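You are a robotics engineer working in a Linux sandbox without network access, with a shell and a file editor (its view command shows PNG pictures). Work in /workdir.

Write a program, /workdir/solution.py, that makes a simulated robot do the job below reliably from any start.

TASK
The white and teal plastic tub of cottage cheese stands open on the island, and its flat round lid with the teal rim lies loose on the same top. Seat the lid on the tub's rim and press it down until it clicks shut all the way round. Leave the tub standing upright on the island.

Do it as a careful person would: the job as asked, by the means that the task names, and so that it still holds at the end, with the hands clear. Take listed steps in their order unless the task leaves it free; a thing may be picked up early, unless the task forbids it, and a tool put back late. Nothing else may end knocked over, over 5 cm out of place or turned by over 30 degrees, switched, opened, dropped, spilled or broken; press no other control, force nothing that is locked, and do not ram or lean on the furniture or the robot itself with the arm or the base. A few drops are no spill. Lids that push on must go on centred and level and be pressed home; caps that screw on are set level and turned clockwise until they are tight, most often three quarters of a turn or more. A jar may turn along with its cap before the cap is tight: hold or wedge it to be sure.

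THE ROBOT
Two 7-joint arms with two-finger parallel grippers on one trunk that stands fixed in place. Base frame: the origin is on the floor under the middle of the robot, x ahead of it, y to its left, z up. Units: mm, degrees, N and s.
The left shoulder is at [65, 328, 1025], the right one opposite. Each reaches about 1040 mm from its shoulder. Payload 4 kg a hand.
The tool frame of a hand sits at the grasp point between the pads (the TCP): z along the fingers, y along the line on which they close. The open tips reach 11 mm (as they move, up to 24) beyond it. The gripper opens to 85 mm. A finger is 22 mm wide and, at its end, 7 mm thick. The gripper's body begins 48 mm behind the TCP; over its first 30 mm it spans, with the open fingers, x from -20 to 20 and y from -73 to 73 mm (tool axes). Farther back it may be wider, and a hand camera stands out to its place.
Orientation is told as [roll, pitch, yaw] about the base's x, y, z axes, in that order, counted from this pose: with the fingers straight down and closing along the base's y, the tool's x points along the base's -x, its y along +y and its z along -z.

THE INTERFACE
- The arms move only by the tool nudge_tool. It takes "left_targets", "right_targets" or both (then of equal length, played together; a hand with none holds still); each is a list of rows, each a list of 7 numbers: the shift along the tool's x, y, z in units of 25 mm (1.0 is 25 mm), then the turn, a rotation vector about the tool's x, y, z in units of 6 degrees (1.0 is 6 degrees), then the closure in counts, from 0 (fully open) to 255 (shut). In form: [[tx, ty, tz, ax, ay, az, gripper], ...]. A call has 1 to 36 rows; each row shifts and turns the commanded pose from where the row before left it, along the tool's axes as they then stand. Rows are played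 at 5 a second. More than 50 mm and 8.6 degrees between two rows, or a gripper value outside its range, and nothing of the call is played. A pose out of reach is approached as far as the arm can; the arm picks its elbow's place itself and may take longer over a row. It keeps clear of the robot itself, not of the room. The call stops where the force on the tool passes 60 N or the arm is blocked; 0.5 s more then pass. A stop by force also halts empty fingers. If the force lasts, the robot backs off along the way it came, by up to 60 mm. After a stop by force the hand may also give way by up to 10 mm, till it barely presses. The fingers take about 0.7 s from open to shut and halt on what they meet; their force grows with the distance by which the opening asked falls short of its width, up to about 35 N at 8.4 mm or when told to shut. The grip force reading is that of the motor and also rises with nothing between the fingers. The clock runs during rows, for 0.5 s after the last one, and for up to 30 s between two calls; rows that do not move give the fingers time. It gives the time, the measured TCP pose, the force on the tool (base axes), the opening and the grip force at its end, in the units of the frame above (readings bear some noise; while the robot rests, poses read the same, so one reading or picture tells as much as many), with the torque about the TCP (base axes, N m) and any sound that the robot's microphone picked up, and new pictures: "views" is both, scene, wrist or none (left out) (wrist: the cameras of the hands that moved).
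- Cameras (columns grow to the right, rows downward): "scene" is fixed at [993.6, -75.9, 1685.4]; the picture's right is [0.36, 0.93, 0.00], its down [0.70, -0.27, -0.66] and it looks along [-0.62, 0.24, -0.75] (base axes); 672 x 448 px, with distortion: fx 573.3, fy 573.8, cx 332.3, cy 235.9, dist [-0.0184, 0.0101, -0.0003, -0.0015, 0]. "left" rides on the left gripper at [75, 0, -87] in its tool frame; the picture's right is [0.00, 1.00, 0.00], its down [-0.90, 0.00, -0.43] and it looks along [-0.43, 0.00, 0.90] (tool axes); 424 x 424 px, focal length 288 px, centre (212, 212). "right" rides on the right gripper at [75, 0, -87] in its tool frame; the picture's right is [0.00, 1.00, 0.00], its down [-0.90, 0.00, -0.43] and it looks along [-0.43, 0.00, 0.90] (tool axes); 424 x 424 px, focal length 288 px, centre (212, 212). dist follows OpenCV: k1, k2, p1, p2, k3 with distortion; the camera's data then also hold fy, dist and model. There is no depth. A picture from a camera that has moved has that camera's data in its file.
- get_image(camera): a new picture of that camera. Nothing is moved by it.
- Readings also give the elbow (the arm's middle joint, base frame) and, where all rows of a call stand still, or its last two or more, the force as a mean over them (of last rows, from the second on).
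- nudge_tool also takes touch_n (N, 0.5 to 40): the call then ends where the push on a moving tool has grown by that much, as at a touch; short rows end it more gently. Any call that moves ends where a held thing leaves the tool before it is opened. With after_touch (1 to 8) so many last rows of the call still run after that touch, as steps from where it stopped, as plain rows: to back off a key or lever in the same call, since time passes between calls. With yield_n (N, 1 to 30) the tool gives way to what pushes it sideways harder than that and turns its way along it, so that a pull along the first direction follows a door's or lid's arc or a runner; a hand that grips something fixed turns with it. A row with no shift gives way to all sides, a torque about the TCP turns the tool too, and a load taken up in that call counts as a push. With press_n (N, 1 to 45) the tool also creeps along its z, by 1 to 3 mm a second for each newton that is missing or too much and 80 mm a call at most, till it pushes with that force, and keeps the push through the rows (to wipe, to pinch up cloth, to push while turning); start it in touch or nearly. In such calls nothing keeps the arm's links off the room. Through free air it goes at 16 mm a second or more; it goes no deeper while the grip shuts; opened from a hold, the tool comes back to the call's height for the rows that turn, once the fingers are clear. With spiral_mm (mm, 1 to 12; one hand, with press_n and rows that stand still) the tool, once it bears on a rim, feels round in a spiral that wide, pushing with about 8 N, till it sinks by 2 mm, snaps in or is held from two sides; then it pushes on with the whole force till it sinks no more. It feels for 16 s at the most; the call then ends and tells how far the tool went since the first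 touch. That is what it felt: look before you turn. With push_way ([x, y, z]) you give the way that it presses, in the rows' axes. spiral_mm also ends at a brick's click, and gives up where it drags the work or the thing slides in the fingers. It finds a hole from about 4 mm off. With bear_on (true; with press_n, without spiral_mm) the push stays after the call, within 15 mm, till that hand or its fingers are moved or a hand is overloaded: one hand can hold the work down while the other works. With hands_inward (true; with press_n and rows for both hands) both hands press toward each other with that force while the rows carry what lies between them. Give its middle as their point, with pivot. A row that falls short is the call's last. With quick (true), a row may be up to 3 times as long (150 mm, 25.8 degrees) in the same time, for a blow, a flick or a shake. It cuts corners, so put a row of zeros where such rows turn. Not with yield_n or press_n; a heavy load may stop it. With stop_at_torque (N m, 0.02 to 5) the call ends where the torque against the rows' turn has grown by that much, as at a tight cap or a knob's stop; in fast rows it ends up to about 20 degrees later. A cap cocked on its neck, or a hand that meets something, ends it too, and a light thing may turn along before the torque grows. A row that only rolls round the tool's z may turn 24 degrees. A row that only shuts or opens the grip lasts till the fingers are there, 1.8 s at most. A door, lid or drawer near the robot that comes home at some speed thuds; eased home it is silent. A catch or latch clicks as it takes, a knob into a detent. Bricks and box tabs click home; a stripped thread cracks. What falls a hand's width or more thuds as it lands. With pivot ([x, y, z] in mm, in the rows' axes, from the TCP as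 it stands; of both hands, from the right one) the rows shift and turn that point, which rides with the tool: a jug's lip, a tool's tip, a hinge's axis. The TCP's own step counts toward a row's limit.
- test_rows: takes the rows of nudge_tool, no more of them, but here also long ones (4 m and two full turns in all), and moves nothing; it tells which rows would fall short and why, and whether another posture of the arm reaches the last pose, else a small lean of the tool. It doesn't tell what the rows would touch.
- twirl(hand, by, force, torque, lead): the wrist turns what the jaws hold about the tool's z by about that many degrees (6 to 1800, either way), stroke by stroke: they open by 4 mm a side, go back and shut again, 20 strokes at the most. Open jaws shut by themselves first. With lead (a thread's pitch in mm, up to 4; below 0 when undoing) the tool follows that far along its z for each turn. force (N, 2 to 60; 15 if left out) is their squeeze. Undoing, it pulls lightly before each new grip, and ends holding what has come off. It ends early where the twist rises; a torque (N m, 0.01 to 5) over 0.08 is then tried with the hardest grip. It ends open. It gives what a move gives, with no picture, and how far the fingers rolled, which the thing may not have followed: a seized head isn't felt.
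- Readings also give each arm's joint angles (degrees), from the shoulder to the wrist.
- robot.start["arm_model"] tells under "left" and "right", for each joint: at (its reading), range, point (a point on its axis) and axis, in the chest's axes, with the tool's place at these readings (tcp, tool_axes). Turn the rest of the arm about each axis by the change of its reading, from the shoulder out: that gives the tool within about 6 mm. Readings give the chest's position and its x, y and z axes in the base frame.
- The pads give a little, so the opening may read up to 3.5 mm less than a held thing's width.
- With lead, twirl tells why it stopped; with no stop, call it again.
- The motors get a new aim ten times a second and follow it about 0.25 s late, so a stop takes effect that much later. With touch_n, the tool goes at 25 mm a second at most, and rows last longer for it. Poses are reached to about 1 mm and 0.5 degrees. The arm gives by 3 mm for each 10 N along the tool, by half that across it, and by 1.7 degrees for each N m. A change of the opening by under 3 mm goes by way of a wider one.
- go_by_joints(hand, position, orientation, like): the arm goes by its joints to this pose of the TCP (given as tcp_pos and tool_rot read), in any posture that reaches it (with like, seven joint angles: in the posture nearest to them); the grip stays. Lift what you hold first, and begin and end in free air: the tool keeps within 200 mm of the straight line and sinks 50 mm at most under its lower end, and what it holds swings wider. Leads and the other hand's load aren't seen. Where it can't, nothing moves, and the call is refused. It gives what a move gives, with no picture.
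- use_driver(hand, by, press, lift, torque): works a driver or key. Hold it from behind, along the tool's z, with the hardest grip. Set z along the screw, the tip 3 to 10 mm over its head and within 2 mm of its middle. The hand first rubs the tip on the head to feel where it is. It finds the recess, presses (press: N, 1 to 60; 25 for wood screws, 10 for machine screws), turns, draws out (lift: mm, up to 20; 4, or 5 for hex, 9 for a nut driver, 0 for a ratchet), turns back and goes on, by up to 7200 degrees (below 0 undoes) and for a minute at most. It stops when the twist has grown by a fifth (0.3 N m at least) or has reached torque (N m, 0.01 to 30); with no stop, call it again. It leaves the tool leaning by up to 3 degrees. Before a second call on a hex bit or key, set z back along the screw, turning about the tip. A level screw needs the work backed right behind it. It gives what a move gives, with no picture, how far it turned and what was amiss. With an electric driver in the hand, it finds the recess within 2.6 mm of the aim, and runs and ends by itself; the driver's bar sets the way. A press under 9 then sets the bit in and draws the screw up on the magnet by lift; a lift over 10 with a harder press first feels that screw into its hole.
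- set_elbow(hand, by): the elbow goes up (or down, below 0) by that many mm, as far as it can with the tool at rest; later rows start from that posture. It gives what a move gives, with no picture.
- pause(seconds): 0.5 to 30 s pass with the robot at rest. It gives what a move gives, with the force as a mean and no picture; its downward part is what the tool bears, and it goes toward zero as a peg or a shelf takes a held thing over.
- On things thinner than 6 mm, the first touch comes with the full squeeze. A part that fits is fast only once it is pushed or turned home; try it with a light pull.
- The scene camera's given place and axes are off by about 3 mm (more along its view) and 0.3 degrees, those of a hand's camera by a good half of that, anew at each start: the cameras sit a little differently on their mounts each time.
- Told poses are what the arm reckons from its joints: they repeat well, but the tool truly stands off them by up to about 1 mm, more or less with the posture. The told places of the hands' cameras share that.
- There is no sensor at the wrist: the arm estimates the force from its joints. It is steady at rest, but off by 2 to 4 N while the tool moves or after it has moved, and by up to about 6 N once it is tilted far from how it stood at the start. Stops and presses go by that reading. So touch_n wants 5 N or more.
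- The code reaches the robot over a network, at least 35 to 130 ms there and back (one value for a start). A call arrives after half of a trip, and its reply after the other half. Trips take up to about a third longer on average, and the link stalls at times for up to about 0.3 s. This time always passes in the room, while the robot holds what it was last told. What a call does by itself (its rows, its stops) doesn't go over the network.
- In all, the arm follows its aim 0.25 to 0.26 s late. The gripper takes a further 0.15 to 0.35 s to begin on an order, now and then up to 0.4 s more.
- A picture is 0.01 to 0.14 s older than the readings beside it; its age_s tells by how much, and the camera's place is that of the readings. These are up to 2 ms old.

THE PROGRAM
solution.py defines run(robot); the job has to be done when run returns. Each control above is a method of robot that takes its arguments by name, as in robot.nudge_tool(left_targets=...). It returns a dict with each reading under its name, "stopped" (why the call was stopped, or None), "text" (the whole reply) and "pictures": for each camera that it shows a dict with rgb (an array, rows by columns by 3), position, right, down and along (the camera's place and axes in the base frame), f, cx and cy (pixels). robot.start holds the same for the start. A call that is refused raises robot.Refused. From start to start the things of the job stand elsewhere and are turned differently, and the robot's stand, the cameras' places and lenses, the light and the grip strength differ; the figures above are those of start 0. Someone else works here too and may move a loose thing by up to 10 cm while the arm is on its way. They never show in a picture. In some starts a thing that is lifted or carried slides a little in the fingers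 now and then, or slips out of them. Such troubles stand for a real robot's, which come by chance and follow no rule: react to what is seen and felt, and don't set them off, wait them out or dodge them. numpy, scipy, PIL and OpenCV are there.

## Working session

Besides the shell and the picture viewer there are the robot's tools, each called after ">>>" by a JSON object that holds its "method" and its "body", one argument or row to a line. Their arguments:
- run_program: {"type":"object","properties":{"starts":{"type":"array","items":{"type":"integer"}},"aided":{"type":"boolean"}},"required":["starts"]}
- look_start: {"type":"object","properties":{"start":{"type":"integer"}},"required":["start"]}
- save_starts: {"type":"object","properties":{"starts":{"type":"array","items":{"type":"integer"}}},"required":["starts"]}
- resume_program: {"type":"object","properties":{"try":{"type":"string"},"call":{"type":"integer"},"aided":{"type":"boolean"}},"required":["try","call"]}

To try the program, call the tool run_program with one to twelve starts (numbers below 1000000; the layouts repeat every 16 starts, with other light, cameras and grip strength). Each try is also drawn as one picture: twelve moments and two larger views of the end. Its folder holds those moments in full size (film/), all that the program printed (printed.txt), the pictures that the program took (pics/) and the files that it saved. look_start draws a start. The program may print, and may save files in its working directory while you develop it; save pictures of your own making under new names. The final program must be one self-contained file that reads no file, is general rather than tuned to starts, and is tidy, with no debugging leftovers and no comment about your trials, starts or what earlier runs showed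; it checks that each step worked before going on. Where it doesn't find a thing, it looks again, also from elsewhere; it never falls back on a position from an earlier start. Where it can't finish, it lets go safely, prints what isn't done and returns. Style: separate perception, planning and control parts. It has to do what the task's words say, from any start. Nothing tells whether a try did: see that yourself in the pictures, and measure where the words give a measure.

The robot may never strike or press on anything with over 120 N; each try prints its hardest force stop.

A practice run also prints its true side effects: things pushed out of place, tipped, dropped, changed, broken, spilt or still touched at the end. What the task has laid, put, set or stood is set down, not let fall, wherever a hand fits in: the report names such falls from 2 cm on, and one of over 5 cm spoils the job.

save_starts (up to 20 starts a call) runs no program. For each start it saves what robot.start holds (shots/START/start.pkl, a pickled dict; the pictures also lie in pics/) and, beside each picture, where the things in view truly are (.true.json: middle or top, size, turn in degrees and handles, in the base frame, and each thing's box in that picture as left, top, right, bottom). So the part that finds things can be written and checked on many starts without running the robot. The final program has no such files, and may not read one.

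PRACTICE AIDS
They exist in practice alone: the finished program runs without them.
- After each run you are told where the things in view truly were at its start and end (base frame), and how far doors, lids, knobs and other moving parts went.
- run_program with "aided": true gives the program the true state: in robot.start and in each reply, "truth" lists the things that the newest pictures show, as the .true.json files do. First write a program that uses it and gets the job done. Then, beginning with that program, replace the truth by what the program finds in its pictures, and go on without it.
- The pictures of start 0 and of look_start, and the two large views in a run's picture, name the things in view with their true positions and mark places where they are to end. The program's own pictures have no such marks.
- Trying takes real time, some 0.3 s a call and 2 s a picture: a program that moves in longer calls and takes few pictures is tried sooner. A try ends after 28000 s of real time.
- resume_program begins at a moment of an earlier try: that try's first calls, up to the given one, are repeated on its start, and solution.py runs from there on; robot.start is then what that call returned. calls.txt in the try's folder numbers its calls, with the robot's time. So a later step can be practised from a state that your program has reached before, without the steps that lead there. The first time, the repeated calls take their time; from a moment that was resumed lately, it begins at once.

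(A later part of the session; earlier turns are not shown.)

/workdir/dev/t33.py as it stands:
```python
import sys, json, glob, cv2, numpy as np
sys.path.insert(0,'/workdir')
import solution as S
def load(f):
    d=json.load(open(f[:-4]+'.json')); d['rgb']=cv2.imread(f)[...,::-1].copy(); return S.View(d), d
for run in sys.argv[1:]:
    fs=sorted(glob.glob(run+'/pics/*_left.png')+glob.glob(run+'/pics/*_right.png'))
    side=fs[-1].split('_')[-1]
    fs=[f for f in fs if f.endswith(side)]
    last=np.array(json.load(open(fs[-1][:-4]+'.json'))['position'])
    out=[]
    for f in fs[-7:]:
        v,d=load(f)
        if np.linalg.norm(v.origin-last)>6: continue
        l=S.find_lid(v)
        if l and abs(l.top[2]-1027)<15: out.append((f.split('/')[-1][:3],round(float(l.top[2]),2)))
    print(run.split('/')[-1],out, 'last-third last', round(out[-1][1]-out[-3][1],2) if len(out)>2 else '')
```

```bash
cd /workdir && python3 dev/t36.py 'runs/103_start*'; python3 dev/t33.py runs/103_start* | cut -c1-120
```

```text
run off_ahead off_left | hook_ahead hook_left hook-restz tcpz pitch droop model_ahead rimx rimy yup
103_start230328 -0.3 -0.1 4.5 -0.8 10.9 1058.2 10.3 -1.0 3.3 701.9 -67.5 1.0
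103_start546189 -0.2 -0.3 4.3 0.2 6.9 1058.2 12.3 0.0 3.8 688.5 118.7 1.0
103_start813584 0.0 -0.4 4.2 -0.0 9.0 1055.5 9.8 3.0 5.9 709.5 246.9 1.0
103_start79902 1.1 -0.5 4.4 -0.4 5.0 1056.9 11.9 1.0 4.8 804.8 259.9 1.0
103_start218002 2.4 0.1 4.8 0.5 3.6 1054.3 -1.2 13.0 5.6 477.6 173.9 1.0
103_start724291 2.6 2.0 4.3 0.6 5.6 1056.5 10.8 1.0 7.2 546.0 56.8 1.0
103_start571850 3.4 -1.1 5.1 -0.3 6.7 1053.6 -9.8 23.0 2.0 450.7 400.0 1.0
103_start347884 3.7 -0.7 4.1 -0.1 7.6 1056.2 11.2 2.0 3.8 696.6 302.3 1.0
103_start739867 3.9 0.5 4.4 0.1 6.9 1056.0 11.0 1.0 7.1 591.4 104.0 1.0
103_start910817 3.9 -0.4 4.7 -0.9 6.6 1058.0 10.8 1.0 -0.6 496.4 260.0 1.0
103_start768495 4.1 -0.1 4.1 -0.4 8.3 1055.5 10.0 3.0 6.4 768.7 247.9 1.0
103_start326169 4.6 0.1 5.2 -1.0 6.1 1056.8 12.7 1.0 3.7 777.1 -20.0 1.0
[]
103_start218002 [('082', 1030.74), ('098', 1028.06), ('110', 1026.48), ('133', 1026.44)] last-third last -1.62
103_start230328 [('102', 1038.16), ('112', 1027.69), ('123', 1026.73), ('145', 1026.62)] last-third last -1.07
103_start326169 [('086', 1025.44), ('103', 1025.72), ('115', 1024.4), ('137', 1024.49)] last-third last -1.23
103_start347884 [('087', 1027.59), ('101', 1027.96), ('114', 1025.08), ('136', 1025.11)] last-third last -2.85
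103_start546189 [('073', 1039.4), ('084', 1032.15), ('096', 1030.93), ('118', 1030.95)] last-third last -1.2
103_start571850 [('069', 1033.13), ('083', 1033.05), ('095', 1030.57), ('118', 1030.2)] last-third last -2.85
103_start724291 [('082', 1031.04), ('097', 1029.15), ('109', 1027.77), ('131', 1027.85)] last-third last -1.3
103_start739867 [('085', 1022.93), ('101', 1020.93), ('113', 1019.88), ('135', 1019.77)] last-third last -1.16
103_start768495 [('084', 1031.53), ('100', 1030.4), ('113', 1029.53), ('135', 1029.67)] last-third last -0.73
103_start79902 [('086', 1023.83), ('099', 1024.03), ('111', 1021.45), ('133', 1021.59)] last-third last -2.44
103_start813584 [('077', 1035.53), ('087', 1022.95), ('099', 1022.02), ('121', 1021.93)] last-third last -1.02
103_start910817 [('070', 1027.18), ('084', 1025.59), ('097', 1024.2), ('119', 1024.58)] last-third last -1.01
```

>>> {"method": "run_program", "body": {
  "starts": [790740,764629,492886,971191,745080,873497,915866,685819,157180,559037,224542,911199]
}}

```text
start 790740: the program ran to its end; ended at 155 s after 97 calls; force stops 0; side effects: none; picture: runs/104_start790740/film.png
truly, at the start (base frame, mm): dairy tub middle [774.0, 223.0, 969.0], turned -83.0 degrees; lid middle [679.0, -169.0, 919.0], turned -45.0 degrees
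truly, at the end (base frame, mm): dairy tub middle [774.0, 223.0, 969.0], turned -82.0 degrees; lid middle [774.0, 223.0, 1022.0], turned -54.0 degrees; large paddle board middle [1008.0, 556.0, 922.0], turned -99.0 degrees
truly, parts that move: island cupboard right door turns from 0 (shut) to 95 (open) degrees: 0 at the start, 0 to 0 on the way, 0 at the end
The lid is shut all round and the tub stands on the island.

start 764629: the program ran to its end; ended at 167 s after 106 calls; force stops 0; side effects: none; picture: runs/104_start764629/film.png
truly, at the start (base frame, mm): dairy tub middle [637.0, 131.0, 969.0], turned -118.0 degrees
truly, at the end (base frame, mm): dairy tub middle [637.0, 131.0, 969.0], turned -118.0 degrees; lid middle [637.0, 131.0, 1022.0], turned -49.0 degrees
truly, parts that move: island cupboard right door turns from 0 (shut) to 95 (open) degrees: 0 at the start, 0 to 0 on the way, 0 at the end
The lid is shut all round and the tub stands on the island.

start 492886: the program ran to its end; ended at 154 s after 96 calls; force stops 0; side effects: none; picture: runs/104_start492886/film.png
truly, at the start (base frame, mm): dairy tub middle [544.0, 95.0, 969.0], turned -35.0 degrees; lid middle [679.0, -169.0, 919.0], turned -45.0 degrees
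truly, at the end (base frame, mm): dairy tub middle [544.0, 94.0, 969.0], turned -35.0 degrees; lid middle [544.0, 94.0, 1022.0], turned -28.0 degrees
truly, parts that move: island cupboard right door turns from 0 (shut) to 95 (open) degrees: 0 at the start, 0 to 0 on the way, 0 at the end
The lid is shut all round and the tub stands on the island.

start 971191: the program ran to its end; ended at 170 s after 106 calls; force stops 0; side effects: none; picture: runs/104_start971191/film.png
truly, at the start (base frame, mm): dairy tub middle [737.0, 262.0, 969.0], turned -162.0 degrees; lid middle [714.0, -134.0, 919.0], turned -45.0 degrees
truly, at the end (base frame, mm): dairy tub middle [737.0, 262.0, 969.0], turned -162.0 degrees; lid middle [737.0, 262.0, 1022.0], turned -50.0 degrees
truly, parts that move: island cupboard right door turns from 0 (shut) to 95 (open) degrees: 0 at the start, 0 to 0 on the way, 0 at the end
The lid is shut all round and the tub stands on the island.

start 745080: the program ran to its end; ended at 213 s after 121 calls; force stops 0; side effects: none; picture: runs/104_start745080/film.png
truly, at the start (base frame, mm): dairy tub middle [701.0, -67.0, 969.0], turned 176.0 degrees; lid middle [410.0, 50.0, 919.0], turned -90.0 degrees
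truly, at the end (base frame, mm): dairy tub middle [701.0, -67.0, 969.0], turned 176.0 degrees; lid middle [701.0, -67.0, 1022.0], turned -137.0 degrees
The lid is shut all round and the tub stands on the island.

start 873497: the program ran to its end; ended at 164 s after 103 calls; force stops 0; side effects: none; picture: runs/104_start873497/film.png
truly, at the start (base frame, mm): dairy tub middle [778.0, -21.0, 969.0], turned 123.0 degrees
truly, at the end (base frame, mm): dairy tub middle [778.0, -21.0, 969.0], turned 123.0 degrees; lid middle [778.0, -21.0, 1022.0], turned -67.0 degrees
truly, parts that move: island cupboard right door turns from 0 (shut) to 95 (open) degrees: 0 at the start, 0 to 0 on the way, 0 at the end
The lid is shut all round and the tub stands on the island.

start 915866: the program ran to its end; ended at 175 s after 109 calls; force stops 0; side effects: none; picture: runs/104_start915866/film.png
truly, at the start (base frame, mm): dairy tub middle [452.0, 398.0, 969.0], turned -171.0 degrees; lid middle [679.0, -99.0, 919.0], turned -45.0 degrees
truly, at the end (base frame, mm): dairy tub middle [452.0, 398.0, 969.0], turned -171.0 degrees; lid middle [452.0, 398.0, 1022.0], turned -27.0 degrees
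truly, parts that move: island cupboard right door turns from 0 (shut) to 95 (open) degrees: 0 at the start, 0 to 0 on the way, 0 at the end
The lid is shut all round and the tub stands on the island.

start 685819: the program ran to its end; ended at 162 s after 102 calls; force stops 0; side effects: none; picture: runs/104_start685819/film.png
truly, at the start (base frame, mm): dairy tub middle [593.0, 104.0, 969.0], turned -79.0 degrees; lid middle [644.0, -134.0, 919.0], turned -45.0 degrees
truly, at the end (base frame, mm): dairy tub middle [594.0, 104.0, 969.0], turned -79.0 degrees; lid middle [594.0, 104.0, 1022.0], turned -32.0 degrees
truly, parts that move: island cupboard right door turns from 0 (shut) to 95 (open) degrees: 0 at the start, 0 to 0 on the way, 0 at the end
The lid is shut all round and the tub stands on the island.

start 157180: the program ran to its end; ended at 181 s after 109 calls; force stops 0; side effects: none; picture: runs/104_start157180/film.png
truly, at the start (base frame, mm): dairy tub middle [696.0, 301.0, 969.0], turned 74.0 degrees; lid middle [643.0, -64.0, 919.0], turned -45.0 degrees
truly, at the end (base frame, mm): dairy tub middle [696.0, 301.0, 969.0], turned 75.0 degrees; lid middle [696.0, 301.0, 1022.0], turned -49.0 degrees
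truly, parts that move: island cupboard right door turns from 0 (shut) to 95 (open) degrees: 0 at the start, 0 to 0 on the way, 0 at the end
The lid is shut all round and the tub stands on the island.

start 559037: the program ran to its end; ended at 174 s after 110 calls; force stops 0; side effects: none; picture: runs/104_start559037/film.png
truly, at the start (base frame, mm): dairy tub middle [691.0, 120.0, 969.0], turned -14.0 degrees; lid middle [644.0, -134.0, 919.0], turned -45.0 degrees
truly, at the end (base frame, mm): dairy tub middle [691.0, 120.0, 969.0], turned -14.0 degrees; lid middle [691.0, 120.0, 1022.0], turned -57.0 degrees
truly, parts that move: island cupboard right door turns from 0 (shut) to 95 (open) degrees: 0 at the start, 0 to 0 on the way, 0 at the end
The lid is shut all round and the tub stands on the island.

start 224542: the program ran to its end; ended at 176 s after 107 calls; force stops 0; side effects: none; picture: runs/104_start224542/film.png
truly, at the start (base frame, mm): dairy tub middle [804.0, 260.0, 969.0], turned -49.0 degrees; lid middle [643.0, -63.0, 919.0], turned -45.0 degrees
truly, at the end (base frame, mm): dairy tub middle [804.0, 260.0, 969.0], turned -49.0 degrees; lid middle [804.0, 260.0, 1022.0], turned -54.0 degrees
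truly, parts that move: island cupboard right door turns from 0 (shut) to 95 (open) degrees: 0 at the start, 0 to 0 on the way, 0 at the end
The lid is shut all round and the tub stands on the island.

start 911199: the program ran to its end; ended at 155 s after 96 calls; force stops 0; side effects: none; picture: runs/104_start911199/film.png
truly, at the start (base frame, mm): dairy tub middle [769.0, 249.0, 969.0], turned 175.0 degrees
truly, at the end (base frame, mm): dairy tub middle [770.0, 249.0, 969.0], turned 175.0 degrees; lid middle [770.0, 249.0, 1022.0], turned -51.0 degrees
truly, parts that move: island cupboard right door turns from 0 (shut) to 95 (open) degrees: 0 at the start, 0 to 0 on the way, 0 at the end
The lid is shut all round and the tub stands on the island.
```

>>> {"method": "run_program", "body": {
  "starts": [433504,62913,809714,368019,660804,438405,490118,131815,762152,781225,147322,801467]
}}

```text
start 433504: the program ran to its end; ended at 151 s after 96 calls; force stops 0; side effects: none; picture: runs/105_start433504/film.png
truly, at the start (base frame, mm): dairy tub middle [708.0, 248.0, 969.0], turned 84.0 degrees; lid middle [643.0, -63.0, 919.0], turned -45.0 degrees
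truly, at the end (base frame, mm): dairy tub middle [709.0, 248.0, 969.0], turned 84.0 degrees; lid middle [709.0, 248.0, 1022.0], turned -49.0 degrees
truly, parts that move: island cupboard right door turns from 0 (shut) to 95 (open) degrees: 0 at the start, 0 to 0 on the way, 0 at the end
The lid is shut all round and the tub stands on the island.

start 62913: the program ran to its end; ended at 173 s after 113 calls; force stops 0; side effects: none; picture: runs/105_start62913/film.png
truly, at the start (base frame, mm): dairy tub middle [498.0, 257.0, 969.0], turned -131.0 degrees; lid middle [679.0, -99.0, 919.0], turned -45.0 degrees
truly, at the end (base frame, mm): dairy tub middle [498.0, 257.0, 969.0], turned -131.0 degrees; lid middle [498.0, 257.0, 1022.0], turned -38.0 degrees
truly, parts that move: island cupboard right door turns from 0 (shut) to 95 (open) degrees: 0 at the start, 0 to 0 on the way, 0 at the end
The lid is shut all round and the tub stands on the island.

start 809714: the program ran to its end; ended at 153 s after 95 calls; force stops 0; side effects: none; picture: runs/105_start809714/film.png
truly, at the start (base frame, mm): dairy tub middle [479.0, 175.0, 969.0], turned 15.0 degrees; lid middle [643.0, -63.0, 919.0], turned -45.0 degrees
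truly, at the end (base frame, mm): dairy tub middle [478.0, 173.0, 969.0], turned 15.0 degrees; lid middle [478.0, 173.0, 1022.0], turned -19.0 degrees
truly, parts that move: island cupboard right door turns from 0 (shut) to 95 (open) degrees: 0 at the start, 0 to 0 on the way, 0 at the end
The lid is shut all round and the tub stands on the island.

start 368019: the program ran to its end; ended at 157 s after 101 calls; force stops 0; side effects: none; picture: runs/105_start368019/film.png
truly, at the start (base frame, mm): dairy tub middle [545.0, 59.0, 969.0], turned -99.0 degrees
truly, at the end (base frame, mm): dairy tub middle [545.0, 58.0, 969.0], turned -99.0 degrees; lid middle [545.0, 58.0, 1022.0], turned -25.0 degrees
truly, parts that move: island cupboard right door turns from 0 (shut) to 95 (open) degrees: 0 at the start, 0 to 0 on the way, 0 at the end
The lid is shut all round and the tub stands on the island.

start 660804: the program ran to its end; ended at 172 s after 104 calls; force stops 0; side effects: none; picture: runs/105_start660804/film.png
truly, at the start (base frame, mm): dairy tub middle [774.0, 223.0, 969.0], turned -83.0 degrees; lid middle [679.0, -170.0, 919.0], turned -45.0 degrees
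truly, at the end (base frame, mm): dairy tub middle [774.0, 222.0, 969.0], turned -83.0 degrees; lid middle [774.0, 222.0, 1022.0], turned -52.0 degrees; large paddle board middle [1008.0, 556.0, 922.0], turned -99.0 degrees
truly, parts that move: island cupboard right door turns from 0 (shut) to 95 (open) degrees: 0 at the start, 0 to 0 on the way, 0 at the end
The lid is shut all round and the tub stands on the island.

start 438405: the program ran to its end; ended at 173 s after 108 calls; force stops 0; side effects: none; picture: runs/105_start438405/film.png
truly, at the start (base frame, mm): dairy tub middle [637.0, 131.0, 969.0], turned -118.0 degrees; lid middle [714.0, -134.0, 919.0], turned -45.0 degrees
truly, at the end (base frame, mm): dairy tub middle [637.0, 131.0, 969.0], turned -118.0 degrees; lid middle [637.0, 131.0, 1022.0], turned -52.0 degrees
truly, parts that move: island cupboard right door turns from 0 (shut) to 95 (open) degrees: 0 at the start, 0 to 0 on the way, 0 at the end
The lid is shut all round and the tub stands on the island.

start 490118: the program ran to its end; ended at 161 s after 100 calls; force stops 0; side effects: none; picture: runs/105_start490118/film.png
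truly, at the start (base frame, mm): dairy tub middle [544.0, 95.0, 969.0], turned -35.0 degrees; lid middle [679.0, -169.0, 919.0], turned -45.0 degrees
truly, at the end (base frame, mm): dairy tub middle [545.0, 95.0, 969.0], turned -35.0 degrees; lid middle [545.0, 95.0, 1022.0], turned -29.0 degrees
truly, parts that move: island cupboard right door turns from 0 (shut) to 95 (open) degrees: 0 at the start, 0 to 0 on the way, 0 at the end
The lid is shut all round and the tub stands on the island.

start 131815: the program ran to its end; ended at 152 s after 98 calls; force stops 0; side effects: none; picture: runs/105_start131815/film.png
truly, at the start (base frame, mm): dairy tub middle [737.0, 262.0, 969.0], turned -162.0 degrees; lid middle [714.0, -134.0, 919.0], turned -45.0 degrees
truly, at the end (base frame, mm): dairy tub middle [737.0, 262.0, 969.0], turned -162.0 degrees; lid middle [737.0, 262.0, 1022.0], turned -48.0 degrees
truly, parts that move: island cupboard right door turns from 0 (shut) to 95 (open) degrees: 0 at the start, 0 to 0 on the way, 0 at the end
The lid is shut all round and the tub stands on the island.

start 762152: the program ran to its end; ended at 232 s after 133 calls; force stops 0; side effects: none; picture: runs/105_start762152/film.png
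truly, at the start (base frame, mm): dairy tub middle [701.0, -67.0, 969.0], turned 176.0 degrees; lid middle [410.0, 50.0, 919.0], turned -90.0 degrees
truly, at the end (base frame, mm): dairy tub middle [701.0, -67.0, 969.0], turned 176.0 degrees; lid middle [701.0, -67.0, 1022.0], turned -147.0 degrees
The lid is shut all round and the tub stands on the island.

start 781225: the program ran to its end; ended at 178 s after 111 calls; force stops 0; side effects: none; picture: runs/105_start781225/film.png
truly, at the start (base frame, mm): dairy tub middle [778.0, -21.0, 969.0], turned 123.0 degrees; lid middle [679.0, -99.0, 919.0], turned -45.0 degrees
truly, at the end (base frame, mm): dairy tub middle [778.0, -21.0, 969.0], turned 123.0 degrees; lid middle [778.0, -21.0, 1022.0], turned -67.0 degrees
truly, parts that move: island cupboard right door turns from 0 (shut) to 95 (open) degrees: 0 at the start, 0 to 0 on the way, 0 at the end
The lid is shut all round and the tub stands on the island.

start 147322: the program ran to its end; ended at 176 s after 110 calls; force stops 0; side effects: none; picture: runs/105_start147322/film.png
truly, at the start (base frame, mm): dairy tub middle [452.0, 398.0, 969.0], turned -171.0 degrees; lid middle [679.0, -99.0, 919.0], turned -45.0 degrees
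truly, at the end (base frame, mm): dairy tub middle [452.0, 398.0, 969.0], turned -172.0 degrees; lid middle [452.0, 398.0, 1022.0], turned -28.0 degrees
truly, parts that move: island cupboard right door turns from 0 (shut) to 95 (open) degrees: 0 at the start, 0 to 0 on the way, 0 at the end
The lid is shut all round and the tub stands on the island.

start 801467: the program ran to its end; ended at 171 s after 109 calls; force stops 0; side effects: none; picture: runs/105_start801467/film.png
truly, at the start (base frame, mm): dairy tub middle [593.0, 104.0, 969.0], turned -79.0 degrees; lid middle [644.0, -134.0, 919.0], turned -45.0 degrees
truly, at the end (base frame, mm): dairy tub middle [593.0, 103.0, 969.0], turned -79.0 degrees; lid middle [593.0, 103.0, 1022.0], turned -42.0 degrees
truly, parts that move: island cupboard right door turns from 0 (shut) to 95 (open) degrees: 0 at the start, 0 to 0 on the way, 0 at the end
The lid is shut all round and the tub stands on the island.
```

>>> {"method": "run_program", "body": {
  "starts": [344604,410877,348510,363679,833808,212513,342882,449139,436116,333429,596870,226055]
}}

```text
start 344604: the program ran to its end; ended at 179 s after 111 calls; force stops 0; side effects: none; picture: runs/106_start344604/film.png
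truly, at the start (base frame, mm): dairy tub middle [696.0, 302.0, 969.0], turned 74.0 degrees; lid middle [643.0, -63.0, 919.0], turned -45.0 degrees
truly, at the end (base frame, mm): dairy tub middle [696.0, 301.0, 969.0], turned 75.0 degrees; lid middle [696.0, 301.0, 1022.0], turned -47.0 degrees
truly, parts that move: island cupboard right door turns from 0 (shut) to 95 (open) degrees: 0 at the start, 0 to 0 on the way, 0 at the end
The lid is shut all round and the tub stands on the island.

start 410877: the program ran to its end; ended at 134 s after 87 calls; force stops 0; side effects: none; picture: runs/106_start410877/film.png
truly, at the start (base frame, mm): dairy tub middle [691.0, 120.0, 969.0], turned -14.0 degrees; lid middle [644.0, -134.0, 919.0], turned -45.0 degrees
truly, at the end (base frame, mm): dairy tub middle [691.0, 120.0, 969.0], turned -14.0 degrees; lid middle [691.0, 120.0, 1022.0], turned -54.0 degrees
truly, parts that move: island cupboard right door turns from 0 (shut) to 95 (open) degrees: 0 at the start, 0 to 0 on the way, 0 at the end
The lid is shut all round and the tub stands on the island.

start 348510: the program ran to its end; ended at 179 s after 112 calls; force stops 0; side effects: none; picture: runs/106_start348510/film.png
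truly, at the start (base frame, mm): dairy tub middle [804.0, 260.0, 969.0], turned -49.0 degrees; lid middle [643.0, -64.0, 919.0], turned -45.0 degrees
truly, at the end (base frame, mm): dairy tub middle [804.0, 260.0, 969.0], turned -49.0 degrees; lid middle [805.0, 260.0, 1022.0], turned -54.0 degrees
truly, parts that move: island cupboard right door turns from 0 (shut) to 95 (open) degrees: 0 at the start, 0 to 0 on the way, 0 at the end
The lid is shut all round and the tub stands on the island.

start 363679: the program ran to its end; ended at 186 s after 110 calls; force stops 0; side effects: none; picture: runs/106_start363679/film.png
truly, at the start (base frame, mm): dairy tub middle [769.0, 249.0, 969.0], turned 175.0 degrees; lid middle [714.0, -134.0, 919.0], turned -45.0 degrees
truly, at the end (base frame, mm): dairy tub middle [770.0, 249.0, 969.0], turned 175.0 degrees; lid middle [770.0, 249.0, 1022.0], turned -51.0 degrees
truly, parts that move: island cupboard right door turns from 0 (shut) to 95 (open) degrees: 0 at the start, 0 to 0 on the way, 0 at the end
The lid is shut all round and the tub stands on the island.

start 833808: the program ran to its end; ended at 158 s after 96 calls; force stops 0; side effects: none; picture: runs/106_start833808/film.png
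truly, at the start (base frame, mm): dairy tub middle [709.0, 247.0, 969.0], turned 84.0 degrees; lid middle [643.0, -64.0, 919.0], turned -45.0 degrees
truly, at the end (base frame, mm): dairy tub middle [709.0, 247.0, 969.0], turned 84.0 degrees; lid middle [709.0, 247.0, 1022.0], turned -52.0 degrees
truly, parts that move: island cupboard right door turns from 0 (shut) to 95 (open) degrees: 0 at the start, 0 to 0 on the way, 0 at the end
The lid is shut all round and the tub stands on the island.

start 212513: the program ran to its end; ended at 184 s after 110 calls; force stops 0; side effects: none; picture: runs/106_start212513/film.png
truly, at the start (base frame, mm): dairy tub middle [498.0, 258.0, 969.0], turned -131.0 degrees; lid middle [679.0, -99.0, 919.0], turned -45.0 degrees
truly, at the end (base frame, mm): dairy tub middle [498.0, 257.0, 969.0], turned -131.0 degrees; lid middle [498.0, 257.0, 1022.0], turned -37.0 degrees
truly, parts that move: island cupboard right door turns from 0 (shut) to 95 (open) degrees: 0 at the start, 0 to 0 on the way, 0 at the end
The lid is shut all round and the tub stands on the island.

start 342882: the program ran to its end; ended at 176 s after 113 calls; force stops 0; side effects: none; picture: runs/106_start342882/film.png
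truly, at the start (base frame, mm): dairy tub middle [479.0, 175.0, 969.0], turned 15.0 degrees; lid middle [643.0, -64.0, 919.0], turned -45.0 degrees
truly, at the end (base frame, mm): dairy tub middle [479.0, 174.0, 969.0], turned 15.0 degrees; lid middle [479.0, 174.0, 1022.0], turned -21.0 degrees
truly, parts that move: island cupboard right door turns from 0 (shut) to 95 (open) degrees: 0 at the start, 0 to 0 on the way, 0 at the end
The lid is shut all round and the tub stands on the island.

start 449139: the program ran to its end; ended at 182 s after 119 calls; force stops 0; side effects: none; picture: runs/106_start449139/film.png
truly, at the start (base frame, mm): dairy tub middle [545.0, 59.0, 969.0], turned -99.0 degrees; lid middle [679.0, -99.0, 919.0], turned -45.0 degrees
truly, at the end (base frame, mm): dairy tub middle [545.0, 57.0, 969.0], turned -99.0 degrees; lid middle [545.0, 57.0, 1022.0], turned -26.0 degrees
truly, parts that move: island cupboard right door turns from 0 (shut) to 95 (open) degrees: 0 at the start, 0 to 0 on the way, 0 at the end
The lid is shut all round and the tub stands on the island.

start 436116: the program ran to its end; ended at 154 s after 97 calls; force stops 0; side effects: none; picture: runs/106_start436116/film.png
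truly, at the start (base frame, mm): dairy tub middle [774.0, 223.0, 969.0], turned -83.0 degrees; lid middle [679.0, -170.0, 919.0], turned -45.0 degrees
truly, at the end (base frame, mm): dairy tub middle [775.0, 223.0, 969.0], turned -83.0 degrees; lid middle [775.0, 223.0, 1022.0], turned -53.0 degrees; large paddle board middle [1008.0, 556.0, 922.0], turned -99.0 degrees
truly, parts that move: island cupboard right door turns from 0 (shut) to 95 (open) degrees: 0 at the start, 0 to 0 on the way, 0 at the end
The lid is shut all round and the tub stands on the island.

start 333429: the program ran to its end; ended at 155 s after 100 calls; force stops 0; side effects: none; picture: runs/106_start333429/film.png
truly, at the start (base frame, mm): dairy tub middle [637.0, 131.0, 969.0], turned -118.0 degrees; lid middle [714.0, -134.0, 919.0], turned -45.0 degrees
truly, at the end (base frame, mm): dairy tub middle [637.0, 131.0, 969.0], turned -118.0 degrees; lid middle [637.0, 131.0, 1022.0], turned -52.0 degrees
truly, parts that move: island cupboard right door turns from 0 (shut) to 95 (open) degrees: 0 at the start, 0 to 0 on the way, 0 at the end
The lid is shut all round and the tub stands on the island.

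start 596870: the program ran to its end; ended at 171 s after 108 calls; force stops 0; side effects: none; picture: runs/106_start596870/film.png
truly, at the start (base frame, mm): dairy tub middle [544.0, 95.0, 969.0], turned -35.0 degrees; lid middle [679.0, -169.0, 919.0], turned -45.0 degrees
truly, at the end (base frame, mm): dairy tub middle [544.0, 93.0, 969.0], turned -36.0 degrees; lid middle [544.0, 93.0, 1022.0], turned -30.0 degrees
truly, parts that move: island cupboard right door turns from 0 (shut) to 95 (open) degrees: 0 at the start, 0 to 0 on the way, 0 at the end
The lid is shut all round and the tub stands on the island.

start 226055: the program ran to its end; ended at 188 s after 110 calls; force stops 0; side effects: none; picture: runs/106_start226055/film.png
truly, at the start (base frame, mm): dairy tub middle [737.0, 262.0, 969.0], turned -162.0 degrees; lid middle [714.0, -134.0, 919.0], turned -45.0 degrees
truly, at the end (base frame, mm): dairy tub middle [737.0, 262.0, 969.0], turned -162.0 degrees; lid middle [737.0, 262.0, 1022.0], turned -50.0 degrees
truly, parts that move: island cupboard right door turns from 0 (shut) to 95 (open) degrees: 0 at the start, 0 to 0 on the way, 0 at the end
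The lid is shut all round and the tub stands on the island.
```

```bash
cd /workdir && python3 dev/t36.py 'runs/10[4-6]_start*' | awk 'NR==1||NR<5||NR>28'; python3 - <<'EOF'
import glob,cv2,numpy as np
ims=[]
for r in sorted(glob.glob('runs/106_start*')):
    fs=sorted(glob.glob(r+'/film/*'))
    im=cv2.imread(fs[-1]); ims.append(cv2.resize(im,(384,256),interpolation=cv2.INTER_AREA))
print(fs)
cv2.imwrite('dev/v.png',np.vstack([np.hstack(ims[i:i+4]) for i in range(0,12,4)]))
EOF
```

```text
run off_ahead off_left | hook_ahead hook_left hook-restz tcpz pitch droop model_ahead rimx rimy yup
104_start745080 -0.4 -0.4 4.5 -0.1 9.2 1056.8 11.0 2.0 2.7 701.8 -66.3 1.0
104_start685819 0.0 -0.5 4.6 0.3 7.5 1053.9 1.7 10.0 5.5 591.4 106.7 1.0
106_start212513 0.1 0.3 4.4 0.9 7.0 1055.2 11.8 2.0 7.2 499.3 254.5 1.0
104_start911199 4.1 -0.1 4.6 -0.2 5.9 1056.8 8.2 4.0 3.8 767.9 247.6 1.0
106_start226055 4.1 -0.2 4.3 -0.0 4.5 1057.5 13.2 2.0 6.1 737.5 261.3 1.0
104_start559037 4.3 0.0 4.8 0.4 4.7 1055.1 12.7 2.0 6.1 689.5 118.9 1.0
104_start492886 4.4 -0.7 3.9 -0.2 7.1 1057.7 11.8 1.0 3.3 545.7 94.1 1.0
104_start764629 4.5 -0.2 5.1 0.5 7.0 1055.7 11.2 3.0 7.1 636.8 132.2 1.0
106_start596870 4.5 0.6 4.6 0.7 4.2 1054.9 11.9 3.0 8.9 542.1 92.9 1.0
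104_start157180 4.6 0.7 4.7 -0.1 4.3 1057.6 13.0 2.0 4.6 696.8 300.5 1.0
106_start344604 4.9 1.1 4.6 1.7 4.8 1056.8 10.9 1.0 3.4 695.6 300.8 1.0
106_start348510 5.4 -1.4 5.3 -0.6 4.9 1058.0 13.0 -1.0 4.3 803.9 258.8 1.0
[]
['runs/106_start833808/film/00_0s.png', 'runs/106_start833808/film/01_16s.png', 'runs/106_start833808/film/02_24s.png', 'runs/106_start833808/film/03_40s.png', 'runs/106_start833808/film/04_52s.png', 'runs/106_start833808/film/05_68s.png', 'runs/106_start833808/film/06_81s.png', 'runs/106_start833808/film/07_94s.png', 'runs/106_start833808/film/08_106s.png', 'runs/106_start833808/film/09_129s.png', 'runs/106_start833808/film/10_144s.png', 'runs/106_start833808/film/11_158s.png']
```

View /workdir/runs/106_start348510/film.png

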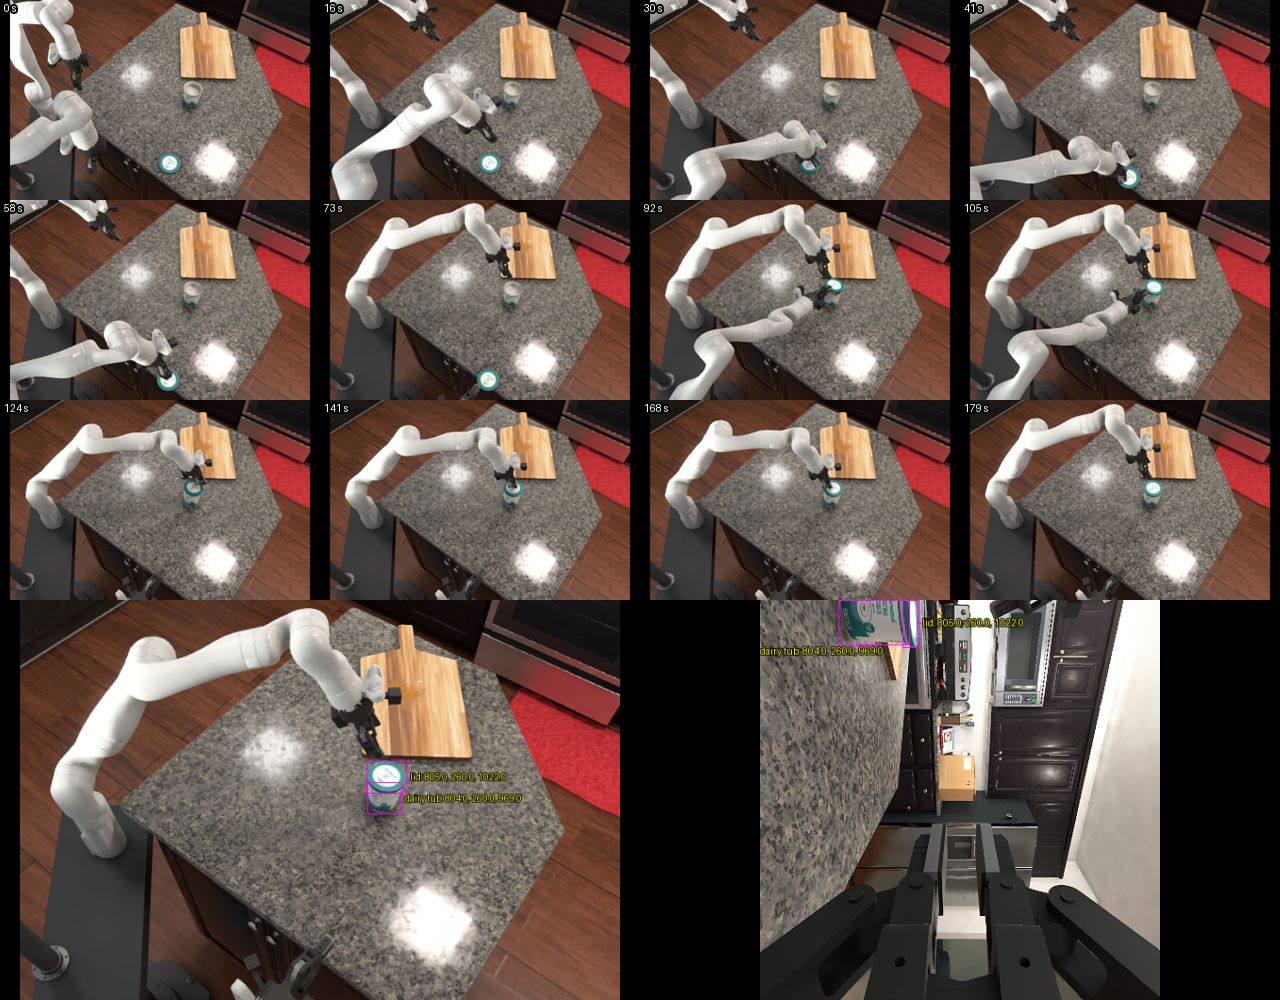

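>>> {"method": "run_program", "body": {
  "starts": [950600,911561,428346,241835,216028,44061,787950,237759,800528,21953,909042,273043]
}}

```text
start 950600: the program ran to its end; ended at 225 s after 130 calls; force stops 0; side effects: none; picture: runs/107_start950600/film.png
truly, at the start (base frame, mm): dairy tub middle [701.0, -67.0, 969.0], turned 176.0 degrees; lid middle [410.0, 50.0, 919.0], turned -90.0 degrees
truly, at the end (base frame, mm): dairy tub middle [701.0, -67.0, 969.0], turned 176.0 degrees; lid middle [701.0, -67.0, 1022.0], turned -147.0 degrees
The lid is shut all round and the tub stands on the island.

start 911561: the program ran to its end; ended at 152 s after 97 calls; force stops 0; side effects: none; picture: runs/107_start911561/film.png
truly, at the start (base frame, mm): dairy tub middle [778.0, -21.0, 969.0], turned 123.0 degrees; lid middle [679.0, -99.0, 919.0], turned -45.0 degrees
truly, at the end (base frame, mm): dairy tub middle [778.0, -21.0, 969.0], turned 123.0 degrees; lid middle [778.0, -21.0, 1022.0], turned -69.0 degrees
truly, parts that move: island cupboard right door turns from 0 (shut) to 95 (open) degrees: 0 at the start, 0 to 0 on the way, 0 at the end
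The lid is shut all round and the tub stands on the island.

start 428346: the program ran to its end; ended at 176 s after 109 calls; force stops 0; side effects: none; picture: runs/107_start428346/film.png
truly, at the start (base frame, mm): dairy tub middle [452.0, 398.0, 969.0], turned -172.0 degrees; lid middle [679.0, -99.0, 919.0], turned -45.0 degrees
truly, at the end (base frame, mm): dairy tub middle [452.0, 398.0, 969.0], turned -171.0 degrees; lid middle [452.0, 398.0, 1022.0], turned -28.0 degrees
truly, parts that move: island cupboard right door turns from 0 (shut) to 95 (open) degrees: 0 at the start, 0 to 0 on the way, 0 at the end
The lid is shut all round and the tub stands on the island.

start 241835: the program ran to its end; ended at 173 s after 108 calls; force stops 0; side effects: none; picture: runs/107_start241835/film.png
truly, at the start (base frame, mm): dairy tub middle [593.0, 104.0, 969.0], turned -79.0 degrees; lid middle [643.0, -134.0, 919.0], turned -45.0 degrees
truly, at the end (base frame, mm): dairy tub middle [594.0, 104.0, 969.0], turned -79.0 degrees; lid middle [594.0, 104.0, 1022.0], turned -48.0 degrees
truly, parts that move: island cupboard right door turns from 0 (shut) to 95 (open) degrees: 0 at the start, 0 to 0 on the way, 0 at the end
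The lid is shut all round and the tub stands on the island.

start 216028: the program ran to its end; ended at 175 s after 108 calls; force stops 0; side effects: none; picture: runs/107_start216028/film.png
truly, at the start (base frame, mm): dairy tub middle [696.0, 301.0, 969.0], turned 74.0 degrees; lid middle [643.0, -64.0, 919.0], turned -45.0 degrees
truly, at the end (base frame, mm): dairy tub middle [696.0, 301.0, 969.0], turned 74.0 degrees; lid middle [696.0, 301.0, 1022.0], turned -48.0 degrees
truly, parts that move: island cupboard right door turns from 0 (shut) to 95 (open) degrees: 0 at the start, 0 to 0 on the way, 0 at the end
The lid is shut all round and the tub stands on the island.

start 44061: the program ran to its end; ended at 164 s after 100 calls; force stops 0; side effects: none; picture: runs/107_start44061/film.png
truly, at the start (base frame, mm): dairy tub middle [691.0, 120.0, 969.0], turned -14.0 degrees; lid middle [643.0, -134.0, 919.0], turned -45.0 degrees
truly, at the end (base frame, mm): dairy tub middle [691.0, 119.0, 969.0], turned -14.0 degrees; lid middle [691.0, 119.0, 1022.0], turned -55.0 degrees
truly, parts that move: island cupboard right door turns from 0 (shut) to 95 (open) degrees: 0 at the start, 0 to 0 on the way, 0 at the end
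The lid is shut all round and the tub stands on the island.

start 787950: the program ran to its end; ended at 156 s after 102 calls; force stops 0; side effects: none; picture: runs/107_start787950/film.png
truly, at the start (base frame, mm): dairy tub middle [804.0, 260.0, 969.0], turned -49.0 degrees; lid middle [643.0, -64.0, 919.0], turned -45.0 degrees
truly, at the end (base frame, mm): dairy tub middle [804.0, 259.0, 969.0], turned -49.0 degrees; lid middle [804.0, 259.0, 1022.0], turned -54.0 degrees
truly, parts that move: island cupboard right door turns from 0 (shut) to 95 (open) degrees: 0 at the start, 0 to 0 on the way, 0 at the end
The lid is shut all round and the tub stands on the island.

start 237759: the program ran to its end; ended at 177 s after 108 calls; force stops 0; side effects: none; picture: runs/107_start237759/film.png
truly, at the start (base frame, mm): dairy tub middle [769.0, 249.0, 969.0], turned 175.0 degrees; lid middle [714.0, -134.0, 919.0], turned -45.0 degrees
truly, at the end (base frame, mm): dairy tub middle [770.0, 249.0, 969.0], turned 175.0 degrees; lid middle [770.0, 249.0, 1022.0], turned -51.0 degrees
truly, parts that move: island cupboard right door turns from 0 (shut) to 95 (open) degrees: 0 at the start, 0 to 0 on the way, 0 at the end
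The lid is shut all round and the tub stands on the island.

start 800528: the program ran to its end; ended at 175 s after 108 calls; force stops 0; side effects: none; picture: runs/107_start800528/film.png
truly, at the start (base frame, mm): dairy tub middle [709.0, 247.0, 969.0], turned 84.0 degrees; lid middle [643.0, -64.0, 919.0], turned -45.0 degrees
truly, at the end (base frame, mm): dairy tub middle [708.0, 247.0, 969.0], turned 85.0 degrees; lid middle [708.0, 247.0, 1022.0], turned -50.0 degrees
truly, parts that move: island cupboard right door turns from 0 (shut) to 95 (open) degrees: 0 at the start, 0 to 0 on the way, 0 at the end
The lid is shut all round and the tub stands on the island.

start 21953: the program ran to its end; ended at 160 s after 97 calls; force stops 0; side effects: none; picture: runs/107_start21953/film.png
truly, at the start (base frame, mm): dairy tub middle [498.0, 257.0, 969.0], turned -131.0 degrees; lid middle [679.0, -99.0, 919.0], turned -45.0 degrees
truly, at the end (base frame, mm): dairy tub middle [497.0, 256.0, 969.0], turned -131.0 degrees; lid middle [497.0, 256.0, 1022.0], turned -37.0 degrees
truly, parts that move: island cupboard right door turns from 0 (shut) to 95 (open) degrees: 0 at the start, 0 to 0 on the way, 0 at the end
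The lid is shut all round and the tub stands on the island.

start 909042: the program ran to its end; ended at 247 s after 155 calls; force stops 0; side effects: none; picture: runs/107_start909042/film.png
truly, at the start (base frame, mm): dairy tub middle [479.0, 175.0, 969.0], turned 15.0 degrees; lid middle [643.0, -64.0, 919.0], turned -45.0 degrees
truly, at the end (base frame, mm): dairy tub middle [479.0, 174.0, 969.0], turned 15.0 degrees; lid middle [479.0, 174.0, 1022.0], turned -20.0 degrees
truly, parts that move: island cupboard right door turns from 0 (shut) to 95 (open) degrees: 0 at the start, 0 to 0 on the way, 0 at the end
Setback: the lid sits badly in the fingers.
Setback: the lid sits badly in the fingers.
The lid is shut all round and the tub stands on the island.

start 273043: the program ran to its end; ended at 174 s after 109 calls; force stops 0; side effects: none; picture: runs/107_start273043/film.png
truly, at the start (base frame, mm): dairy tub middle [545.0, 59.0, 969.0], turned -99.0 degrees; lid middle [679.0, -99.0, 919.0], turned -45.0 degrees
truly, at the end (base frame, mm): dairy tub middle [545.0, 59.0, 969.0], turned -99.0 degrees; lid middle [545.0, 59.0, 1022.0], turned -25.0 degrees
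truly, parts that move: island cupboard right door turns from 0 (shut) to 95 (open) degrees: 0 at the start, 0 to 0 on the way, 0 at the end
The lid is shut all round and the tub stands on the island.
```

>>> {"method": "run_program", "body": {
  "starts": [886548,531797,336326,811527,599464,845049,741018,443099,645100,119085,348814,894303]
}}

```text
start 886548: the program ran to its end; ended at 171 s after 106 calls; force stops 0; side effects: none; picture: runs/108_start886548/film.png
truly, at the start (base frame, mm): dairy tub middle [774.0, 223.0, 969.0], turned -83.0 degrees; lid middle [679.0, -169.0, 919.0], turned -45.0 degrees
truly, at the end (base frame, mm): dairy tub middle [774.0, 223.0, 969.0], turned -83.0 degrees; lid middle [774.0, 223.0, 1022.0], turned -53.0 degrees; large paddle board middle [1008.0, 556.0, 922.0], turned -99.0 degrees
truly, parts that move: island cupboard right door turns from 0 (shut) to 95 (open) degrees: 0 at the start, 0 to 0 on the way, 0 at the end
The lid is shut all round and the tub stands on the island.

start 531797: the program ran to its end; ended at 176 s after 107 calls; force stops 0; side effects: none; picture: runs/108_start531797/film.png
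truly, at the start (base frame, mm): dairy tub middle [637.0, 131.0, 969.0], turned -118.0 degrees; lid middle [714.0, -134.0, 919.0], turned -45.0 degrees
truly, at the end (base frame, mm): dairy tub middle [637.0, 131.0, 969.0], turned -118.0 degrees; lid middle [637.0, 131.0, 1022.0], turned -54.0 degrees
truly, parts that move: island cupboard right door turns from 0 (shut) to 95 (open) degrees: 0 at the start, 0 to 0 on the way, 0 at the end
The lid is shut all round and the tub stands on the island.

start 336326: the program ran to its end; ended at 180 s after 113 calls; force stops 0; side effects: none; picture: runs/108_start336326/film.png
truly, at the start (base frame, mm): dairy tub middle [544.0, 95.0, 969.0], turned -35.0 degrees; lid middle [679.0, -170.0, 919.0], turned -45.0 degrees
truly, at the end (base frame, mm): dairy tub middle [543.0, 90.0, 969.0], turned -35.0 degrees; lid middle [543.0, 90.0, 1022.0], turned -25.0 degrees
truly, parts that move: island cupboard right door turns from 0 (shut) to 95 (open) degrees: 0 at the start, 0 to 0 on the way, 0 at the end
The lid is shut all round and the tub stands on the island.

start 811527: the program ran to its end; ended at 176 s after 109 calls; force stops 0; side effects: none; picture: runs/108_start811527/film.png
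truly, at the start (base frame, mm): dairy tub middle [737.0, 262.0, 969.0], turned -162.0 degrees; lid middle [714.0, -134.0, 919.0], turned -45.0 degrees
truly, at the end (base frame, mm): dairy tub middle [737.0, 262.0, 969.0], turned -162.0 degrees; lid middle [737.0, 262.0, 1022.0], turned -48.0 degrees
truly, parts that move: island cupboard right door turns from 0 (shut) to 95 (open) degrees: 0 at the start, 0 to 0 on the way, 0 at the end
The lid is shut all round and the tub stands on the island.

start 599464: the program ran to its end; ended at 209 s after 121 calls; force stops 0; side effects: none; picture: runs/108_start599464/film.png
truly, at the start (base frame, mm): dairy tub middle [701.0, -67.0, 969.0], turned 176.0 degrees; lid middle [410.0, 50.0, 919.0], turned -90.0 degrees
truly, at the end (base frame, mm): dairy tub middle [701.0, -67.0, 969.0], turned 176.0 degrees; lid middle [701.0, -67.0, 1022.0], turned -143.0 degrees
The lid is shut all round and the tub stands on the island.

start 845049: the program ran to its end; ended at 153 s after 99 calls; force stops 0; side effects: none; picture: runs/108_start845049/film.png
truly, at the start (base frame, mm): dairy tub middle [778.0, -21.0, 969.0], turned 123.0 degrees
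truly, at the end (base frame, mm): dairy tub middle [778.0, -21.0, 969.0], turned 123.0 degrees; lid middle [778.0, -21.0, 1022.0], turned -67.0 degrees
truly, parts that move: island cupboard right door turns from 0 (shut) to 95 (open) degrees: 0 at the start, 0 to 0 on the way, 0 at the end
The lid is shut all round and the tub stands on the island.

start 741018: the program ran to its end; ended at 173 s after 114 calls; force stops 0; side effects: none; picture: runs/108_start741018/film.png
truly, at the start (base frame, mm): dairy tub middle [452.0, 398.0, 969.0], turned -171.0 degrees; lid middle [679.0, -99.0, 919.0], turned -45.0 degrees
truly, at the end (base frame, mm): dairy tub middle [452.0, 398.0, 969.0], turned -171.0 degrees; lid middle [452.0, 398.0, 1022.0], turned -29.0 degrees
truly, parts that move: island cupboard right door turns from 0 (shut) to 95 (open) degrees: 0 at the start, 0 to 0 on the way, 0 at the end
The lid is shut all round and the tub stands on the island.

start 443099: the program ran to its end; ended at 180 s after 118 calls; force stops 0; side effects: none; picture: runs/108_start443099/film.png
truly, at the start (base frame, mm): dairy tub middle [593.0, 104.0, 969.0], turned -79.0 degrees; lid middle [644.0, -134.0, 919.0], turned -45.0 degrees
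truly, at the end (base frame, mm): dairy tub middle [593.0, 103.0, 969.0], turned -79.0 degrees; lid middle [593.0, 103.0, 1023.0], turned -38.0 degrees
truly, parts that move: island cupboard right door turns from 0 (shut) to 95 (open) degrees: 0 at the start, 0 to 0 on the way, 0 at the end
The lid is shut all round and the tub stands on the island.

start 645100: the program ran to its end; ended at 178 s after 109 calls; force stops 0; side effects: none; picture: runs/108_start645100/film.png
truly, at the start (base frame, mm): dairy tub middle [696.0, 302.0, 969.0], turned 74.0 degrees; lid middle [643.0, -63.0, 919.0], turned -45.0 degrees
truly, at the end (base frame, mm): dairy tub middle [696.0, 301.0, 969.0], turned 74.0 degrees; lid middle [696.0, 301.0, 1022.0], turned -48.0 degrees
truly, parts that move: island cupboard right door turns from 0 (shut) to 95 (open) degrees: 0 at the start, 0 to 0 on the way, 0 at the end
The lid is shut all round and the tub stands on the island.

start 119085: the program ran to its end; ended at 156 s after 95 calls; force stops 0; side effects: none; picture: runs/108_start119085/film.png
truly, at the start (base frame, mm): dairy tub middle [691.0, 120.0, 969.0], turned -14.0 degrees; lid middle [643.0, -134.0, 919.0], turned -45.0 degrees
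truly, at the end (base frame, mm): dairy tub middle [691.0, 119.0, 969.0], turned -14.0 degrees; lid middle [691.0, 119.0, 1022.0], turned -52.0 degrees
truly, parts that move: island cupboard right door turns from 0 (shut) to 95 (open) degrees: 0 at the start, 0 to 0 on the way, 0 at the end
The lid is shut all round and the tub stands on the island.

start 348814: the program ran to its end; ended at 180 s after 109 calls; force stops 0; side effects: none; picture: runs/108_start348814/film.png
truly, at the start (base frame, mm): dairy tub middle [804.0, 260.0, 969.0], turned -49.0 degrees; lid middle [643.0, -64.0, 919.0], turned -45.0 degrees
truly, at the end (base frame, mm): dairy tub middle [805.0, 260.0, 969.0], turned -49.0 degrees; lid middle [805.0, 260.0, 1022.0], turned -55.0 degrees
truly, parts that move: island cupboard right door turns from 0 (shut) to 95 (open) degrees: 0 at the start, 0 to 0 on the way, 0 at the end
The lid is shut all round and the tub stands on the island.

start 894303: the program ran to its end; ended at 158 s after 100 calls; force stops 0; side effects: none; picture: runs/108_start894303/film.png
truly, at the start (base frame, mm): dairy tub middle [769.0, 249.0, 969.0], turned 175.0 degrees; lid middle [714.0, -134.0, 919.0], turned -45.0 degrees
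truly, at the end (base frame, mm): dairy tub middle [770.0, 249.0, 969.0], turned 175.0 degrees; lid middle [770.0, 249.0, 1022.0], turned -52.0 degrees
truly, parts that move: island cupboard right door turns from 0 (shut) to 95 (open) degrees: 0 at the start, 0 to 0 on the way, 0 at the end
The lid is shut all round and the tub stands on the island.
```

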